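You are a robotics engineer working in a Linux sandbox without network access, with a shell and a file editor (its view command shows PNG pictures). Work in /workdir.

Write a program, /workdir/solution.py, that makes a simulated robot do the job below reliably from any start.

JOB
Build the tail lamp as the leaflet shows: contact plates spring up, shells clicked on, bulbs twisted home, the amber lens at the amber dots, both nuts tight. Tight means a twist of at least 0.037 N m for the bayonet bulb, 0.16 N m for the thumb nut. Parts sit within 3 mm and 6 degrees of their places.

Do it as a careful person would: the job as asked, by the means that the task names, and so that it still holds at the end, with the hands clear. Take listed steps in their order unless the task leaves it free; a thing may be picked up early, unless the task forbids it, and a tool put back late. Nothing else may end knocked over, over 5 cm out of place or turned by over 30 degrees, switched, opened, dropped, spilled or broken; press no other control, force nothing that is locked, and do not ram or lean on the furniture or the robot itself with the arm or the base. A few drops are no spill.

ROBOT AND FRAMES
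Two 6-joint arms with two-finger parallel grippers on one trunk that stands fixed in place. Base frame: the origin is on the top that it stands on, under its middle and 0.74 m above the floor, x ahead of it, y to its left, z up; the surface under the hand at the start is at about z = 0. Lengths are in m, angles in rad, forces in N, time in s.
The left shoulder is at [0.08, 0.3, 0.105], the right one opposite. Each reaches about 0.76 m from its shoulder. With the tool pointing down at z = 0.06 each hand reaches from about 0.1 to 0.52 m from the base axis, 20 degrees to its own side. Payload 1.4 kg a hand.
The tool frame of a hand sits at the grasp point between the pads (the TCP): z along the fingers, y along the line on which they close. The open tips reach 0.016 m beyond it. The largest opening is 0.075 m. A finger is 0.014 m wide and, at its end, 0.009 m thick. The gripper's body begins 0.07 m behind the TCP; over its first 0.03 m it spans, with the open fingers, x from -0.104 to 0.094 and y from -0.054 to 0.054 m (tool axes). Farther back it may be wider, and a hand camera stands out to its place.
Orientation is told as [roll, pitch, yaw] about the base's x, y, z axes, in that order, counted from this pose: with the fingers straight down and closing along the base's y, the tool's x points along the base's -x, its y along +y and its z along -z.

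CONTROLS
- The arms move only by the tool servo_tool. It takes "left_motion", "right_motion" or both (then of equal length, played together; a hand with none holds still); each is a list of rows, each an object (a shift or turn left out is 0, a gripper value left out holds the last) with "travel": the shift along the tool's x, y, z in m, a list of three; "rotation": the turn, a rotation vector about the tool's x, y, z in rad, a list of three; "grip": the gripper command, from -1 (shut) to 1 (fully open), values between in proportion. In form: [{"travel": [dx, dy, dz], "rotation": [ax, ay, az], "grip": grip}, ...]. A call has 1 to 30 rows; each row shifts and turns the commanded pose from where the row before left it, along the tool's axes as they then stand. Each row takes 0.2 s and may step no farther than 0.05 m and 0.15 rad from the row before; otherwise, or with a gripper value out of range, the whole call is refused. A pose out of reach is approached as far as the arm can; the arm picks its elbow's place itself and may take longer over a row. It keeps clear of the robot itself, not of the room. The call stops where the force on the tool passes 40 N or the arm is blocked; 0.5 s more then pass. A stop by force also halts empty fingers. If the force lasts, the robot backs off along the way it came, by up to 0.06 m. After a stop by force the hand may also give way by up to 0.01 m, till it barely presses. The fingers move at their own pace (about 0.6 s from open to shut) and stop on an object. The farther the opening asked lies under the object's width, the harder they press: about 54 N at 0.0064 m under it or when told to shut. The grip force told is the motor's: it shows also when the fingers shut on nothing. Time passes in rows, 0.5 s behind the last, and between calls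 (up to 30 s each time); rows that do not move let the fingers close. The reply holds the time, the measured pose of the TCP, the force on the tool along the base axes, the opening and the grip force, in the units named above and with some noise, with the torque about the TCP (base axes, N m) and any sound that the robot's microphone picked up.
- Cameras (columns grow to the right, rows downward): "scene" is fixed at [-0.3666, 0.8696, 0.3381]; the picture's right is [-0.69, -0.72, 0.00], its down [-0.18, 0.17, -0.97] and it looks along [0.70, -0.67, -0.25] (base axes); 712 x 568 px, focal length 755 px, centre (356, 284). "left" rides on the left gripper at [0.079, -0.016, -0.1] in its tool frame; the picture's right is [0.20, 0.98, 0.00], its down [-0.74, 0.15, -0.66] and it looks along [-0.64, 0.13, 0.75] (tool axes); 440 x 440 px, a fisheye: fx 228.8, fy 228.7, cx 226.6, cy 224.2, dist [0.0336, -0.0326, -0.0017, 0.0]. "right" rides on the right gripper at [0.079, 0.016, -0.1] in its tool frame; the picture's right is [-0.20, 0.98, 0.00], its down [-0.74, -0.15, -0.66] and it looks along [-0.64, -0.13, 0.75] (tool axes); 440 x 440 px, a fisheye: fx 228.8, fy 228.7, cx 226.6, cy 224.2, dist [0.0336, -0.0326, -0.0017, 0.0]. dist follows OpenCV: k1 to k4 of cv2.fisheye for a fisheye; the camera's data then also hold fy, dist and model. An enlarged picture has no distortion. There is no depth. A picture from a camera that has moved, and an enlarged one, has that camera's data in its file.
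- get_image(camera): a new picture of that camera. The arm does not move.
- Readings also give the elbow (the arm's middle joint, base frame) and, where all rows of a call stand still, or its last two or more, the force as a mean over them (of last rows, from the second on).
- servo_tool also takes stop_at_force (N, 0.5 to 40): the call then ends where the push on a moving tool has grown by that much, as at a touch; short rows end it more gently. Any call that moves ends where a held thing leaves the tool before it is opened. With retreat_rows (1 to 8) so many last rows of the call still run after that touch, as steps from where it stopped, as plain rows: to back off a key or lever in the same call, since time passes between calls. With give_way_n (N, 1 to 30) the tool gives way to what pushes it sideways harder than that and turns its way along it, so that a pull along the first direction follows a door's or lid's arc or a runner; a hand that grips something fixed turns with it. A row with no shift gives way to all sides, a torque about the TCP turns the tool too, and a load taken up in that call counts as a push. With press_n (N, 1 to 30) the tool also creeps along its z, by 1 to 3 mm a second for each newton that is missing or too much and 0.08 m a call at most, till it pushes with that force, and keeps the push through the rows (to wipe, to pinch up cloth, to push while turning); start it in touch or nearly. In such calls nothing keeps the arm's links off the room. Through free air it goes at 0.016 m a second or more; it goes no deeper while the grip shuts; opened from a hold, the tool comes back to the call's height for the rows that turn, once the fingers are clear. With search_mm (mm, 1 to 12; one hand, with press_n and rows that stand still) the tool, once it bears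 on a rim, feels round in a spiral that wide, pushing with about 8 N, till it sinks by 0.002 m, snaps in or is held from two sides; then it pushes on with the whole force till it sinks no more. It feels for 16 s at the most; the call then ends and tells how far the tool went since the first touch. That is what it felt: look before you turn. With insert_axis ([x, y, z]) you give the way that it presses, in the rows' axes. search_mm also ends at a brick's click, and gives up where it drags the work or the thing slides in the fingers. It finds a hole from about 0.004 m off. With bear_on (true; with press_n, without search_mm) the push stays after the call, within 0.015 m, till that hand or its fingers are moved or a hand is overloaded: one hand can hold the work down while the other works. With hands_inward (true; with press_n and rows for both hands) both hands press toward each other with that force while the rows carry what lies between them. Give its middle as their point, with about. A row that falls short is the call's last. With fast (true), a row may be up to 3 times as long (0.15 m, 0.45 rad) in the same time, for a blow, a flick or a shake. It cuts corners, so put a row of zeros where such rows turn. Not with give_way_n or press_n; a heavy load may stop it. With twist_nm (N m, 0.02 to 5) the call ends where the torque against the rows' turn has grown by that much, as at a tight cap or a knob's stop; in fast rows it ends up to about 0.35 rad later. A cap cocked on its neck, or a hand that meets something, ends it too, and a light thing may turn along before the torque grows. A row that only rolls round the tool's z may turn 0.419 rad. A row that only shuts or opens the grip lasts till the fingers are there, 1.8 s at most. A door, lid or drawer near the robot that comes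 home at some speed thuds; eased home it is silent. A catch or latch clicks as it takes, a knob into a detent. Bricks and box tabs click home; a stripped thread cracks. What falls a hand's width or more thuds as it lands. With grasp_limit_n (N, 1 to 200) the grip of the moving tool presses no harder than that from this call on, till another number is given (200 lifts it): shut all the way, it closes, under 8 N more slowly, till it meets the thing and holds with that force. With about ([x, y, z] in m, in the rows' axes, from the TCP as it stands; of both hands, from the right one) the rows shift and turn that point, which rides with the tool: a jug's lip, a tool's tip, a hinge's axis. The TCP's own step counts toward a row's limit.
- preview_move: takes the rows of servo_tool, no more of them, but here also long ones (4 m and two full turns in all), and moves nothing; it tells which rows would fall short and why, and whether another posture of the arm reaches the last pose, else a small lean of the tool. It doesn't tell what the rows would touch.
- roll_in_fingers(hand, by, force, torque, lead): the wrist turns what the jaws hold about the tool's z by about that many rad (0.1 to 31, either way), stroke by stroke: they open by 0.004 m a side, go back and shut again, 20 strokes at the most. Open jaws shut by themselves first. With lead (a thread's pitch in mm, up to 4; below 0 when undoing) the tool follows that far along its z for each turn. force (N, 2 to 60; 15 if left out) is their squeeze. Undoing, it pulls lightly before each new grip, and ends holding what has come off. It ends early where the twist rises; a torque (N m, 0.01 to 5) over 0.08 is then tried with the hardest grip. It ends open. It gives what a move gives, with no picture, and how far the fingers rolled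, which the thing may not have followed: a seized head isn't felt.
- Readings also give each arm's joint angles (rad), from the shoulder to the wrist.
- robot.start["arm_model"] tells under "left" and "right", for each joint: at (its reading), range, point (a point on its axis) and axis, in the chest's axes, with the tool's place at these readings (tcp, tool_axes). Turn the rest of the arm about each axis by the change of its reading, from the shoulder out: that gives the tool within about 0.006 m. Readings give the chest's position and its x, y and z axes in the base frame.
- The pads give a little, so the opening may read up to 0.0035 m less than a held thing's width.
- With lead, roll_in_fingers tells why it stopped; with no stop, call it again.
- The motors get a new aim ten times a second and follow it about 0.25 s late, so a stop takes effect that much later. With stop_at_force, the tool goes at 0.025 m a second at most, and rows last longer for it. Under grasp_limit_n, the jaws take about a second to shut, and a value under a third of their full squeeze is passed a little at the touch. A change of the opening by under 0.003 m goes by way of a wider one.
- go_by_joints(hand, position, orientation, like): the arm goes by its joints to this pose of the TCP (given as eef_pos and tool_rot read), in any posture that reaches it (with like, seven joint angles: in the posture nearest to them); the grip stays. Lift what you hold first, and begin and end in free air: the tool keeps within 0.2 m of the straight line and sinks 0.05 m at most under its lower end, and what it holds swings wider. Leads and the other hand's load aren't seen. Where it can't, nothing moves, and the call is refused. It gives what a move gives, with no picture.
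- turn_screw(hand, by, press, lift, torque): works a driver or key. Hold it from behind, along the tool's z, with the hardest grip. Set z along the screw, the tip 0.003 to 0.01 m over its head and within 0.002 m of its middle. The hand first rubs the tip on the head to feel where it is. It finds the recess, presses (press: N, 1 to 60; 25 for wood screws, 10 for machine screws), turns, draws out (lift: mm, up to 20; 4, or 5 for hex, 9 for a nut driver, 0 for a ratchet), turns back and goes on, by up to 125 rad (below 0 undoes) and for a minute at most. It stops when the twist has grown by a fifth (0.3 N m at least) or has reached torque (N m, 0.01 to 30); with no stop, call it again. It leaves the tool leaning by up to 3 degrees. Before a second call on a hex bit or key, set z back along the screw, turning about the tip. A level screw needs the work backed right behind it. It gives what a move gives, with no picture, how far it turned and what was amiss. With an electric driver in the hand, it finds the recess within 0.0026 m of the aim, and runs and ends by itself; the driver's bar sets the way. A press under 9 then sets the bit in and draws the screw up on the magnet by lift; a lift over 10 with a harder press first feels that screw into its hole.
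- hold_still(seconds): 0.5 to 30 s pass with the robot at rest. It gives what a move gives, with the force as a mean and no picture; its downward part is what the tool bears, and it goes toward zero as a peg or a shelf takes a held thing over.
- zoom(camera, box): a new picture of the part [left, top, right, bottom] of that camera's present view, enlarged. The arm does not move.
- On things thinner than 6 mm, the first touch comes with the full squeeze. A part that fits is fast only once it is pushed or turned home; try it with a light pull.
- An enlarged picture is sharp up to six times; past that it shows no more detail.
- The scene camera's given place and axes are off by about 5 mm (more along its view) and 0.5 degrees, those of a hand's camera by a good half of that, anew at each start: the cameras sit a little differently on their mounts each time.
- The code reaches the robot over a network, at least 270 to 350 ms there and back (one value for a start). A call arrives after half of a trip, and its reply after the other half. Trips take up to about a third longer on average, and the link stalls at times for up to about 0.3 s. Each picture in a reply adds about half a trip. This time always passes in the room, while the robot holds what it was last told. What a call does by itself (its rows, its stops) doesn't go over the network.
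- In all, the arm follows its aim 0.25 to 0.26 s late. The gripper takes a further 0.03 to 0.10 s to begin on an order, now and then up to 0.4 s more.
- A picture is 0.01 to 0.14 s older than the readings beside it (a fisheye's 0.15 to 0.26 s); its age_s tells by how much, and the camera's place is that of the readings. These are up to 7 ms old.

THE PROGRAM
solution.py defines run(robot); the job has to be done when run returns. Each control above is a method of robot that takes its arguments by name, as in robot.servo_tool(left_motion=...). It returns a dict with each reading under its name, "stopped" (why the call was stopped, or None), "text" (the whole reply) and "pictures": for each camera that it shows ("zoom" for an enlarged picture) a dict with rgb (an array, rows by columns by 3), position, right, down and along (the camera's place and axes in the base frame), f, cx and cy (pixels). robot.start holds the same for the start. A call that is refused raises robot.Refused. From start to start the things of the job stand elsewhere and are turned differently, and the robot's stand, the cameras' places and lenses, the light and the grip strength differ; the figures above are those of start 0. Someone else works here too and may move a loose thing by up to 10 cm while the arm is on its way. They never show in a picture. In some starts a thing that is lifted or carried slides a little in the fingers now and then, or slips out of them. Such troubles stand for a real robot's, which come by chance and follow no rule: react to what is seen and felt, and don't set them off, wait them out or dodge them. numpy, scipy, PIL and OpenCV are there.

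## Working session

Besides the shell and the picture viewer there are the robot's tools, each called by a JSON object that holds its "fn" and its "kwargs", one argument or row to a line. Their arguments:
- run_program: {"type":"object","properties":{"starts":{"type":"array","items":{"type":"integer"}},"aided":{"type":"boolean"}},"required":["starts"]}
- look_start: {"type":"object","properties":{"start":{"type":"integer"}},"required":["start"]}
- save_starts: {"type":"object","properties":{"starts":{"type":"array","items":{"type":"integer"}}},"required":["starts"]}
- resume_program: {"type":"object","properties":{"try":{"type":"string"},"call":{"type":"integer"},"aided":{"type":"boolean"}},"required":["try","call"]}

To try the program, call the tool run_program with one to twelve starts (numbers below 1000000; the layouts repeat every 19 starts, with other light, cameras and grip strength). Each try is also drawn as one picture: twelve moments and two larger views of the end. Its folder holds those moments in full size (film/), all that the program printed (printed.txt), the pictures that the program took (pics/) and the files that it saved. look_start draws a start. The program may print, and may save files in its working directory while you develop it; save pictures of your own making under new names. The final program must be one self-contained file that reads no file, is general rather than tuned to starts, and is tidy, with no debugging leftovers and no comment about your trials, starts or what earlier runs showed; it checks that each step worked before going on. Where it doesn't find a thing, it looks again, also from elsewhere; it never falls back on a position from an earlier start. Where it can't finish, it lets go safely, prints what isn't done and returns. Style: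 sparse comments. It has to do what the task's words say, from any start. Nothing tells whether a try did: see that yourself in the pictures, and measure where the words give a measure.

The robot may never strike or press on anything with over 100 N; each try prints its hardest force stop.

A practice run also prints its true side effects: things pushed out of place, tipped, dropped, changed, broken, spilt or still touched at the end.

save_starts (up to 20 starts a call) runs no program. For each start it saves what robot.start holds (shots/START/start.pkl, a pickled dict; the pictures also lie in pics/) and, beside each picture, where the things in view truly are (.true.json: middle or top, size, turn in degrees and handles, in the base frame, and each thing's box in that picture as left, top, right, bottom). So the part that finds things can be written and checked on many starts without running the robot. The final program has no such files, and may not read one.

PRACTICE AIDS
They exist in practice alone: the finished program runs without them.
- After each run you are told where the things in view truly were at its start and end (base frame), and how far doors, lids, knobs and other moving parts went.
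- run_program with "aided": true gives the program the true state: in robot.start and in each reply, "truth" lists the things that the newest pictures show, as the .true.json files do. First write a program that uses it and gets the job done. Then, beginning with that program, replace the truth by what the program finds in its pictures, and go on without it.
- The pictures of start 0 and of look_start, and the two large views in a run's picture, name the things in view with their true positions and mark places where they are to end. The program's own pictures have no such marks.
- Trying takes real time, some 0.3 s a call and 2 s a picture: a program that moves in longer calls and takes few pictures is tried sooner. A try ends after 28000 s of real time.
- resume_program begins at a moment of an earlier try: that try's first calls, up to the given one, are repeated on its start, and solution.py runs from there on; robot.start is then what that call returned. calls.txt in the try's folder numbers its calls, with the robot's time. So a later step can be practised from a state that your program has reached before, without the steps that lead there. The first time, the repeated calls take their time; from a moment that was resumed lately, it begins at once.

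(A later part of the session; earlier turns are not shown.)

```bash
cd /workdir; ls; wc -l src/*.py dev/rec.py; cat mk.sh lg.sh
```

```text
__pycache__
dev
lg.sh
mk.sh
mont.py
old
pics
runs
shots
solution.py
src
start0
tab.py
   99 src/a_base.py
  223 src/b_vision.py
  197 src/c_models.py
   82 src/d_kinds.py
   65 src/e_kin.py
   79 src/f_belief.py
  234 src/g_arm.py
  156 src/h_plan.py
   97 src/i_cell.py
  210 src/j_survey.py
  130 src/k_examine.py
   51 src/l_handle.py
  104 src/m_fit.py
   83 src/n_job.py
   80 dev/rec.py
 1890 total
#!/bin/sh
cd /workdir; cat src/[a-z]_*.py dev/rec.py "$@" > solution.py; python3 -m py_compile solution.py
#!/bin/sh
# lg.sh RUN FROM TO
awk -v a=${2:-0} -v b=${3:-99999} '$1>=a && $1<=b' runs/$1/log.txt | sed -e "s/, 'insert_axis.*]}/}/" -e "s/np.float[0-9]*//g; s/array//g; s/[(),']//g" -e 's/  */ /g' -e 's/\.0 / /g; s/\[ /[/g; s/servo //; s/\. / /g; s/\[stops so far.*//' | cut -c1-${W:-170}
```

```bash
cd /workdir; cat src/a_base.py src/b_vision.py src/c_models.py
```

```text
"""Builds the tail lamp: contact plates, shells, bulbs, lenses, bezel and thumb nuts."""
import copy
import itertools
import re
from collections import namedtuple

import cv2
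import numpy as np
from scipy.spatial.transform import Rotation

MM = 1e-3
DEG = np.pi / 180
EX, EY, EZ = np.eye(3)
TOOL_DOWN = np.diag([-1.0, 1.0, -1.0])
HANDS = ("left", "right")
OPENING = 0.075


# ---------------------------------------------------------------- geometry

def rot(vector):
    return Rotation.from_rotvec(vector).as_matrix()


def unrot(matrix):
    return Rotation.from_matrix(matrix).as_rotvec()


def norm(v):
    return np.linalg.norm(v, axis=-1)


def unit(v):
    v = np.asarray(v, float)
    return v / (norm(v)[..., None] + 1e-12)


def flat(v):
    return np.asarray(v) * [1.0, 1.0, 0.0]


def angle(a, b):
    return np.arccos(np.clip((unit(a) * unit(b)).sum(-1), -1, 1))


def turn_onto(a, b):
    """The smallest rotation that takes direction a to direction b."""
    axis = np.cross(a, b)
    if norm(axis) < 1e-9:
        axis = np.cross(a, [0.6, 0.8, 0.0])
    return rot(unit(axis) * angle(a, b))


def steps(reach, step):
    return np.arange(-(reach // step), reach // step + 1) * step


class Pose:
    """Axes and a place; arrays of poses can be composed and indexed."""

    def __init__(self, R=np.eye(3), p=np.zeros(3)):
        self.R, self.p = np.array(R, float), np.array(p, float)

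    def __matmul__(self, other):
        return Pose(self.R @ other.R, (self.R @ other.p[..., None])[..., 0] + self.p)

    def __getitem__(self, index):
        return Pose(self.R[index], self.p[index])

    def __call__(self, points):
        return np.asarray(points) @ self.R.T + self.p

    @property
    def inv(self):
        return Pose(self.R.T, -self.R.T @ self.p)

    @property
    def z(self):
        return self.R[..., 2]

    def shifted(self, shift):
        return Pose(self.R, self.p + shift)

    def moved(self, step):
        """Shifted by step[:3] and turned by step[3:] about its own origin, in the parent's axes."""
        return Pose(rot(step[3:]) @ self.R, self.p + step[:3])

    def minus(self, other):
        return np.r_[self.p - other.p, unrot(self.R @ other.R.T)]


def stack(poses):
    return Pose([pose.R for pose in poses], [pose.p for pose in poses])


def turns(count):
    return stack([Pose(rot(EZ * 2 * np.pi * i / count)) for i in range(count)])


# ---------------------------------------------------------------- pictures

class View:
    """A picture with its camera model; pose is where the camera is believed to be."""

    def __init__(self, picture, pose=None):
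        axes = np.column_stack([picture["right"], picture["down"], picture["along"]])
        self.told = Pose(Rotation.from_matrix(axes).as_matrix(), picture["position"])
        self.pose = pose or self.told
        self.rgb = np.asarray(picture["rgb"], np.float32)
        self.size = np.array(self.rgb.shape[1::-1])
        self.f = np.array([picture["f"], picture.get("fy", picture["f"])])
        self.centre = np.array([picture["cx"], picture["cy"]])
        self.dist = picture.get("dist")
        self.smooth = cv2.GaussianBlur(self.rgb, (0, 0), 0.7)
        self.log = np.log(self.smooth + 12)
        self.hidden = np.zeros(self.rgb.shape[:2], np.uint8)
        if self.dist is not None:
            rim = cv2.morphologyEx(np.uint8(self.rgb.max(2) < 3), cv2.MORPH_OPEN, np.ones((5, 5)))
            self.hidden = cv2.dilate(rim, np.ones((9, 9)))

    def bend(self, t):
        return 1 + np.polyval(np.r_[self.dist[::-1], 0], t * t)

    def pixels(self, points):
        c = (points - self.pose.p) @ self.pose.R
        if self.dist is None:
            return c[..., :2] / np.maximum(c[..., 2:], MM) * self.f + self.centre
        r = norm(c[..., :2]) + 1e-12
        t = np.minimum(np.arctan2(r, c[..., 2]), 1.6)
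        return c[..., :2] * (t * self.bend(t) / r)[..., None] * self.f + self.centre

    def rays(self, pixels):
        x = (np.asarray(pixels, float) - self.centre) / self.f
        if self.dist is None:
            return unit(np.concatenate([x, np.ones_like(x[..., :1])], -1)) @ self.pose.R.T
        t = r = norm(x)[..., None]
        for _ in range(10):
            t = np.minimum(r / self.bend(t), 1.6)
        return np.concatenate([unit(x) * np.sin(t), np.cos(t)], -1) @ self.pose.R.T

    def on_plane(self, pixels, z):
        d = self.rays(pixels)
        return self.pose.p + d * (z - self.pose.p[2]) / np.minimum(d[..., 2:], -0.02)

    def scale(self, point):
        """Pixels per metre at a point."""
        return self.f[0] / norm(point - self.pose.p)

    def shows(self, pixels, margin=3):
        inside = ((pixels >= margin) & (pixels < self.size - 1 - margin)).all(-1)
        u = np.clip(np.round(pixels), 0, self.size - 1).astype(int)
        return inside & (self.hidden[u[..., 1], u[..., 0]] == 0)

    def outline(self, solids):
        """The mask of convex solids, each given by its corners."""
        mask = np.zeros_like(self.hidden)
        for corners in solids:
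            u = np.clip(self.pixels(corners), -3000, 3000)
            cv2.fillConvexPoly(mask, cv2.convexHull(np.int32(np.round(u * 8))), 1, shift=3)
        return mask

    def behind(self, solids):
        """This view without the parts of it that the solids cover."""
        view = copy.copy(self)
        if solids:
            grow = 2 * int(self.f[0] / 400 + 2) + 1
            view.hidden = self.hidden | cv2.dilate(self.outline(solids), np.ones((grow, grow)))
        return view


def sample(image, pixels):
    u = np.float32(pixels).reshape(-1, 2)
    rows = np.concatenate([u, np.zeros((-len(u) % 256, 2), np.float32)]).reshape(-1, 256, 2)
    values = cv2.remap(image, rows, None, cv2.INTER_LINEAR, borderMode=cv2.BORDER_REPLICATE)
    return values.reshape(-1, *image.shape[2:])[:len(u)].reshape(*np.shape(pixels)[:-1], *image.shape[2:])


# ---------------------------------------------------------------- fitting edges

# Sample points of a model's visible edges, their tangents, the direction to the edge's outer side,
# and the change of colour expected from outside to inside (zero where any change will do).
Edges = namedtuple("Edges", "points tangents outward change")
Fit = namedtuple("Fit", "pose share count info")
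ANY, DARKER, BLUER, COPPER = np.zeros(3), unit([-1, -1, -1]), unit([-1, 0, 1]), unit([1, 0.55, 0.1])


def edge(points, tangents, outward, change=ANY):
    return Edges(*np.broadcast_arrays(points, tangents, outward, change))


def join(parts):
    return Edges(*map(np.concatenate, zip(*parts)))


def select(edges, keep):
    return Edges(*(x[keep] for x in edges))


def line(a, b, count, outward, change=ANY):
    a, b = np.array(a) * MM, np.array(b) * MM
    return edge(a + (b - a) * (np.arange(count)[:, None] + 0.5) / count, unit(b - a), outward, change)


def spokes(count):
    t = np.arange(count) * 2 * np.pi / count
    return np.column_stack([np.cos(t), np.sin(t), 0 * t])


def circle(centre, radius, count, change=ANY):
    out = spokes(count)
    return edge((np.array(centre) + radius * out) * MM, np.cross(EZ, out), out, change)


def in_picture(view, model, pose):
    """A model's edges as a view shows them: points in space, pixels, outward normals and colour changes."""
    edges = model.edges(pose.inv(view.pose.p))
    points = pose(edges.points)
    u = view.pixels(points)
    along = unit(view.pixels(points + edges.tangents @ pose.R.T * 1e-4) - u)
    normals = along[:, ::-1] * [1, -1]
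    side = ((view.pixels(points + edges.outward @ pose.R.T * 1e-4) - u) * normals).sum(1)
    normals *= np.where(side < 0, -1, 1)[:, None]
    keep = view.shows(u)
    return points[keep], u[keep], normals[keep], edges.change[keep]


def contrast(step, change):
    """How well a colour step from outside to inside fits the one expected."""
    grey = step.mean(-1, keepdims=True)
    free = norm(grey + 2.5 * (step - grey)) * 0.6
    return np.where(norm(change) > 0, (step * change).sum(-1), free)


def edge_image(view, model):
    return view.smooth / 80 if model.linear else view.log


def find_edges(view, model, u, normals, change, reach):
    """Along each normal: the offset of the best edge, and its strength (zero where there is none)."""
    s = np.arange(-reach - 1.5, reach + 1.6, 0.5)
    across = u[:, None] + normals[:, None] * s[:, None]
    along = normals[:, None, ::-1] * [1, -1]
    profile = sum(sample(edge_image(view, model), across + k * along) for k in (-1.2, 0, 1.2)) / 3
    response = contrast(profile[:, :-4] - profile[:, 4:], change[:, None])
    before, here, after, s = response[:, :-2], response[:, 1:-1], response[:, 2:], s[3:-3]
    peaks = np.where((here >= before) & (here > after), np.sqrt(np.clip(here, 0, 0.5)), 0)
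    best = np.arange(len(u)), np.argmax(peaks * np.exp(-(s / reach) ** 2), 1)
    a, b, c = before[best], here[best], after[best]
    offset = s[best[1]] + np.clip(0.25 * (a - c) / np.minimum(a - 2 * b + c, -1e-6), -0.3, 0.3)
    return offset, np.where((peaks[best] > 0) & (b > model.faintest), b, 0)


def spread(shift, turn):
    """An information matrix from standard deviations."""
    return np.diag(1 / np.r_[np.broadcast_to(shift, 3), np.broadcast_to(turn, 3)] ** 2)


def fit_edges(views, model, pose, prior, reach=8.0, mean=None):
    """Moves the model onto the views' edges, held to mean (else its first pose) by the information prior."""
    mean, near = mean or pose, max(1.0, model.rough * views[0].scale(pose.p))
    for reach in np.geomspace(max(reach, 2 * near), 2 * near, 7):
        rows, offsets, weights, total = [], [], [], 0
        for view in views:
            points, u, normals, change = in_picture(view, model, pose)
            if len(u) == 0:
                continue
            offset, strength = find_edges(view, model, u, normals, change, reach)
            slope = np.column_stack([((view.pixels(points + e * 1e-5) - u) * normals).sum(1) for e in np.eye(3)]) * 1e5
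            rows.append(np.hstack([slope, np.cross(points - pose.p, slope)]))
            offsets.append(offset)
            weights.append(np.minimum(strength / (3 * model.faintest), 1))
            total += len(u)
        if total < 8:
            return Fit(pose, 0.0, 0, np.zeros((6, 6)))
        J, offset, weight = np.vstack(rows), np.concatenate(offsets), np.concatenate(weights)
        step = np.zeros(6)
        for width in reach * np.array([0.8, 0.5, 0.35, 0.3]):
            w = weight / (1 + ((offset - J @ step) / width) ** 2) ** 2 / (0.75 * reach) ** 2
            info = J.T @ (J * w[:, None])
            step = np.linalg.solve(info + prior, J.T @ (w * offset) - prior @ pose.minus(mean))
        pose = pose.moved(step)
    count = int(((np.abs(offset - J @ step) < near) & (weight > 0)).sum())
    return Fit(pose, count / total, count, info)


def slide_edges(view, model, pose, reach, step=2.0):
    """The shift in the picture (pixels) at which the model's edges match best, and its score."""
    _, u, normals, change = in_picture(view, model, pose)
    if len(u) < 8:
        return np.zeros(2), 0.0
    grid = steps(reach, step)
    shifts = np.stack(np.meshgrid(grid, grid), -1).reshape(-1, 2)
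    shifts = shifts[norm(shifts) <= reach + 0.01]
    every = slice(None, None, len(u) // 120 + 1)
    at, normals, change = u[every] + shifts[:, None], normals[every], change[every]
    image = cv2.GaussianBlur(edge_image(view, model), (0, 0), 0.6 * step)
    along = normals[:, ::-1] * [1, -1]
    across = contrast(sample(image, at - normals * step) - sample(image, at + normals * step), change)
    stray = contrast(sample(image, at - along * step) - sample(image, at + along * step), ANY)
    score = (np.clip(across - stray, -2 * model.faintest, 5 * model.faintest) * view.shows(at)).mean(1)
    best = np.argmax(score)
    return shifts[best], score[best] / (5 * model.faintest)


def locate(view, model, pose, prior, across, deep=0.0, turn=0.0):
    """Searches for the model across and along the line of sight and round its own axis, then fits it."""
    middle = pose(model.middle)
    sight, scale = middle - view.pose.p, view.scale(middle)
    step = max(2.0, across * scale / 16, model.radius * scale / 40)
    slack = 1.5 * step / (model.radius * scale)
    tries = []
    for depth, spin in itertools.product(steps(deep, slack * norm(sight)), steps(turn, slack)):
        turned = pose @ Pose(rot(EZ * spin))
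        shift, score = slide_edges(view, model, turned.shifted(unit(sight) * depth), across * scale, step)
        ray = view.rays(view.pixels(middle) + shift)
        tries.append((score, turned.shifted(ray * (norm(sight) + depth) - sight)))
    starts = [pose] + [start for _, start in sorted(tries, key=lambda t: -t[0])[:2]]
    fits = [fit_edges([view], model, start, prior, 2.5 * step, pose) for start in starts]
    most = max(fit.count / (fit.share + 1e-9) for fit in fits)
    return max(fits, key=lambda fit: fit.share * most + fit.count)


# ---------------------------------------------------------------- the things (sizes in mm)

class Model:
    linear = False
    faintest = 0.035
    rough = 0.0


class Round(Model):
    """A turned part: its outer profile as (radius, height) pairs from the foot up, and the circles that show."""

    def __init__(self, profile, circles, bore=(0, 0), change=ANY, rough=0.0):
        self.radii, self.heights = np.array(profile, float).T * MM
        self.radius, self.height = self.radii.max(), self.heights[-1]
        self.middle = EZ * self.height / 2
        self.circles, self.bore, self.change, self.rough = circles, np.array(bore) * MM, np.array(change), rough * MM

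    def contains(self, points):
        r, z = norm(points[..., :2]), points[..., 2]
        solid = r < np.interp(z, self.heights, self.radii, left=0, right=0) - 0.15 * MM
        return solid & ~((r < self.bore[0] + 0.15 * MM) & (z > self.bore[1]))

    def sides(self, eye):
        r, z = self.radii, self.heights
        parts = []
        for r0, z0, r1, z1 in zip(r, z, r[1:], z[1:]):
            if z1 - z0 < 0.2 * MM:
                continue
            slope = (r1 - r0) / (z1 - z0)
            cosine = (r0 + slope * (eye[2] - z0)) / (norm(eye[:2]) + 1e-9)
            if abs(cosine) >= 1:
                continue
            count = int(np.hypot(r1 - r0, z1 - z0) / self.radius * 10) + 1
            for sign in (-1, 1):
                t = np.arctan2(eye[1], eye[0]) + sign * np.arccos(cosine)
                out = np.array([np.cos(t), np.sin(t), 0])
                parts.append(line((out * r0 + EZ * z0) / MM, (out * r1 + EZ * z1) / MM, count, out - slope * EZ))
        return parts

    def rims(self, eye):
        """The stretches of the profile's corners that lie on the outline."""
        r, z = np.r_[0, self.radii, 0], np.r_[0, self.heights, self.height]
        parts = []
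        for i in range(1, len(r) - 1):
            ring = circle((0, 0, z[i] / MM), r[i] / MM, int(20 + 44 * r[i] / self.radius))
            facing = [(((z[k + 1] - z[k]) * ring.outward - (r[k + 1] - r[k]) * EZ) * (eye - ring.points)).sum(1) > 0
                      for k in (i - 1, i)]
            convex = (r[i] - r[i - 1]) * (z[i + 1] - z[i]) > (r[i + 1] - r[i]) * (z[i] - z[i - 1])
            parts.append(select(ring, (facing[0] != facing[1]) & convex))
        return parts

    def edges(self, eye):
        creases = join([circle((0, 0, z), r, int(20 + 44 * r * MM / self.radius)) for r, z in self.circles])
        edges = join([creases] + self.sides(eye) + self.rims(eye))
        steps = np.linspace(0.15, 1, 24)[:, None] ** 2 * np.hypot(2 * self.radius, self.height)
        toward = unit(eye - edges.points)[:, None] * steps
        visible = ~self.contains(edges.points[:, None] + toward).any(1)
        grazing = ~self.contains(edges.points[:, None] - toward).any(1)
        visible[:len(creases.points)] &= ~grazing[:len(creases.points)]
        away = edges.points - self.middle
        normal = np.cross(edges.tangents, eye - edges.points)
        outward = unit(normal * np.sign((normal * away).sum(1))[:, None])
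        return select(Edges(edges.points, edges.tangents, outward, grazing[:, None] * self.change), visible)

    def solids(self):
        rings = [spokes(20) * r + EZ * z for r, z in zip(self.radii, self.heights)]
        return [np.vstack(pair) for pair in zip(rings, rings[1:])]


class Plate(Model):
    """The contact plate: a black disc with copper rivets and an upright T-shaped spring in the plane x = -3."""
    radius, height, middle = 13.25 * MM, 14.2 * MM, EZ * 3 * MM
    disc = Round([(12.95, 0), (13.25, 0.5), (13.25, 2.8), (12.4, 3.6)], [(2.5, 3.6)], change=DARKER)
    rivets = np.array([[8.57 * np.cos(a), 8.57 * np.sin(a), 0] for a in np.radians([130, 85, 41, -65, -115])])
    spring = np.array([(-3, k * y, z) for k in (-1, 1) for y, z in ((2.75, 3.6), (14.3, 11.1), (14.3, 14.2))]) * MM

    def hides(self, points, eye):
        """Whether the disc or the spring lies between the points and the eye."""
        a, ray = points / MM, (eye - points) / MM + 1e-9
        at_spring = a + ray * (-3 - a[:, :1]) / ray[:, :1]
        at_disc = a + ray * (1.8 - a[:, 2:]) / ray[:, 2:]
        y, z = np.abs(at_spring[:, 1]), at_spring[:, 2]
        behind_spring = (a[:, 0] + 3) * np.sign(ray[:, 0]) < -0.6
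        behind_disc = (a[:, 2] - 1.8) * np.sign(ray[:, 2]) < -1.9
        return (behind_spring & (z > 3.6) & (z < 14.6) & (y < np.where(z > 10.7, 14.7, 3.1))
                | behind_disc & (norm(at_disc[:, :2]) < 13.5))

    def edges(self, eye):
        rim = self.disc.edges(eye)
        parts = [select(rim, (norm(rim.points[:, :2]) > 10 * MM) & (rim.points[:, 1] < 12.5 * MM))]
        face = np.sign(eye[0] / MM + 3) * np.sign(eye[2] / MM - 12) * 0.35
        parts.append(line((-3 - face, -14.3, 14.2), (-3 - face, 14.3, 14.2), 20, EZ))
        for k in (-1, 1):
            parts += [line((-3 + face, k * 3, 11.1), (-3 + face, k * 14.3, 11.1), 8, -EZ),
                      line((-3, k * 14.3, 11.1), (-3, k * 14.3, 14.2), 4, k * EY),
                      line((-3, k * 2.75, 5), (-3, k * 2.75, 11), 6, k * EY)]
        if eye[2] > 0:
            parts += [circle(self.rivets[0] + EZ * 4.2, 2.35, 20, COPPER), line((-10.8, -2, 3.6), (-10.8, 2, 3.6), 8, -EX, -DARKER)]
            parts += [circle(centre + EZ * 3.7, 1.95, 20, COPPER) for centre in self.rivets[1:]]
            parts += [line((-10.8, k * 2.75, 3.6), (-5, k * 2.75, 3.6), 8, k * EY, -DARKER) for k in (-1, 1)]
        else:
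            parts += [circle(centre - EZ * 0.1, 2.0, 20, COPPER) for centre in self.rivets]
        edges = join(parts)
        return select(edges, ~self.hides(edges.points, eye))

    def solids(self):
        return [np.vstack(self.disc.solids()), self.spring]


def block(low, high):
    """The corners of a box and the middles of its edges and faces."""
    return np.array(list(itertools.product(*np.linspace(low, high, 3).T))) * MM


def rectangle(eye, half, top, bottom, counts, change=ANY):
    """The outline of a slab seen from above: the foot of its near sides and the top of its far ones."""
    sides = []
    for axis, sign in itertools.product((0, 1), (-1, 1)):
        out, along = np.eye(3)[axis] * sign, np.eye(3)[1 - axis] * half[1 - axis]
        middle = out * half[axis] + EZ * (bottom if eye @ out > half[axis] * MM else top)
        sides.append(line(middle - along * 0.95, middle + along * 0.95, counts[axis], out, change))
    return join(sides)


SOCKETS = (66, 0, -66)
STUDS = (125, -125)


class Lamp(Model):
    """The lamp's back in its blue jig; y runs along it toward the amber dots."""
    radius, middle = 120 * MM, EZ * 10 * MM

    def edges(self, eye):
        jig = rectangle(eye, (51.9, 164.8), 7.2, 0.45, (60, 20), BLUER)
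        back = rectangle(eye, (29, 139.6), 15.4, 8, (90, 20), unit(DARKER - 0.8 * BLUER))
        x, y, z = np.abs(back.points.T) / MM
        free = np.where(x < 28.5, (z > 10) | (x > 21), np.where(z > 10, (y > 90) & (y < 98) | (abs(y - 33) < 8), y < 92))
        parts = [jig, select(back, free)] + [circle((x, 107.8, 16), 5.54, 16, COPPER) for x in (-18, 18)]
        parts += [circle((x, y, 9.1), 3.64, 10) for x in (-43.1, 43.1) for y in (-156, 156)]
        return join(parts)

    def solids(self):
        return [block((-52, y, 0), (52, y + 55, 23)) for y in range(-165, 165, 55)]


class Bezel(Model):
    radius, height, middle = 100 * MM, 5 * MM, EZ * 2.5 * MM

    def edges(self, eye):
        parts = [rectangle(eye, (28.8, 137.9), 5, 0.2, (70, 16))]
        parts += [circle((0, y, 5), 23.6, 36) for y in SOCKETS] + [circle((0, y, 5), 4.15, 12) for y in STUDS]
        return join(parts)

    def solids(self):
        return [block((-29, y, 0), (29, y + 46, 5)) for y in range(-138, 138, 46)]


class Fingers(Model):
    """The gripper in its tool frame, at an opening."""
    radius, middle = 40 * MM, np.zeros(3)

    def __init__(self, opening):
        self.half = opening / MM / 2 + min(1.04, opening / MM)

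    def edges(self, eye):
        parts = []
        for k in (-1, 1):
            def at(x, y, z):
                return x + 0.2, k * (y + self.half), z + 2.5
            parts += [line(at(6.16, 1.43, 14), at(6.73, 6.53, -15.2), 14, k * EY, DARKER),
                      line(at(6.73, 6.53, -15.2), at(6.96, 11.9, -28.3), 14, k * EY, DARKER),
                      line(at(3.9, 0.8, 16), at(3.9, 1.8, 16), 6, EZ, DARKER),
                      line(at(-4.9, -0.85, 15), at(-38.8, -0.06, -30), 22, -k * EY, DARKER)]
        return join(parts)

    def solids(self):
        levels = [(18.5, -4, 2.2), (-12.5, -27, 6.8), (-27, -39, 12.5), (-48, -64, 26), (-62, -92, 42)]
        parts = [block((-95, y, -100), (9, y + 40, -62)) for y in range(-80, 80, 40)]
        for k in (-1, 1):
            cuts = [np.array([(front, -0.7, z), (back, -0.7, z), (back, 1, z), (front, thick, z), (0, thick, z)])
                    for (z, back, thick), front in zip(levels, (5, 7, 7.2, 8, 8))]
            parts += [(np.vstack(pair) + EY * self.half) * [MM, k * MM, MM] for pair in zip(cuts, cuts[1:])]
        return parts


SHELL = Round([(18.5, 0), (19, 0.5), (19, 19.75), (17.2, 22.1), (10.5, 22.11), (10.5, 33.7)],
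              [(19, 0.5), (19, 19.75), (17.2, 22.1), (10.5, 33.7), (8.05, 32.7)], bore=(9, 20))
LENS = Round([(26, 0), (26, 6.9), (23.07, 6.91), (22.58, 34), (21.27, 40), (19.95, 45), (17.2, 50), (14.5, 54),
              (10.2, 57.5), (5.7, 60), (0, 61.2)], [(26, 0), (26, 6.9)])
BULB = Round([(6.3, 0), (7.5, 0.8), (7.5, 17.8), (7.2, 18.3)]
             + [(9.57 * np.cos(t), 27 + 9.57 * np.sin(t)) for t in np.radians([-20, 0, 20, 40, 60, 80, 90])],
             [(7.5, 0.8), (7.5, 17.8)])
NUT = Round([(7.7, 0), (7.7, 3.79), (10.8, 3.8), (11.8, 4.8), (11.8, 15.1)],
            [(3.43, 0), (7.7, 0), (11.8, 4.8), (11.8, 15.1), (3.43, 15.1)], bore=(3.43, 0), rough=0.3)
PLATE, BEZEL, LAMP = Plate(), Bezel(), Lamp()
```

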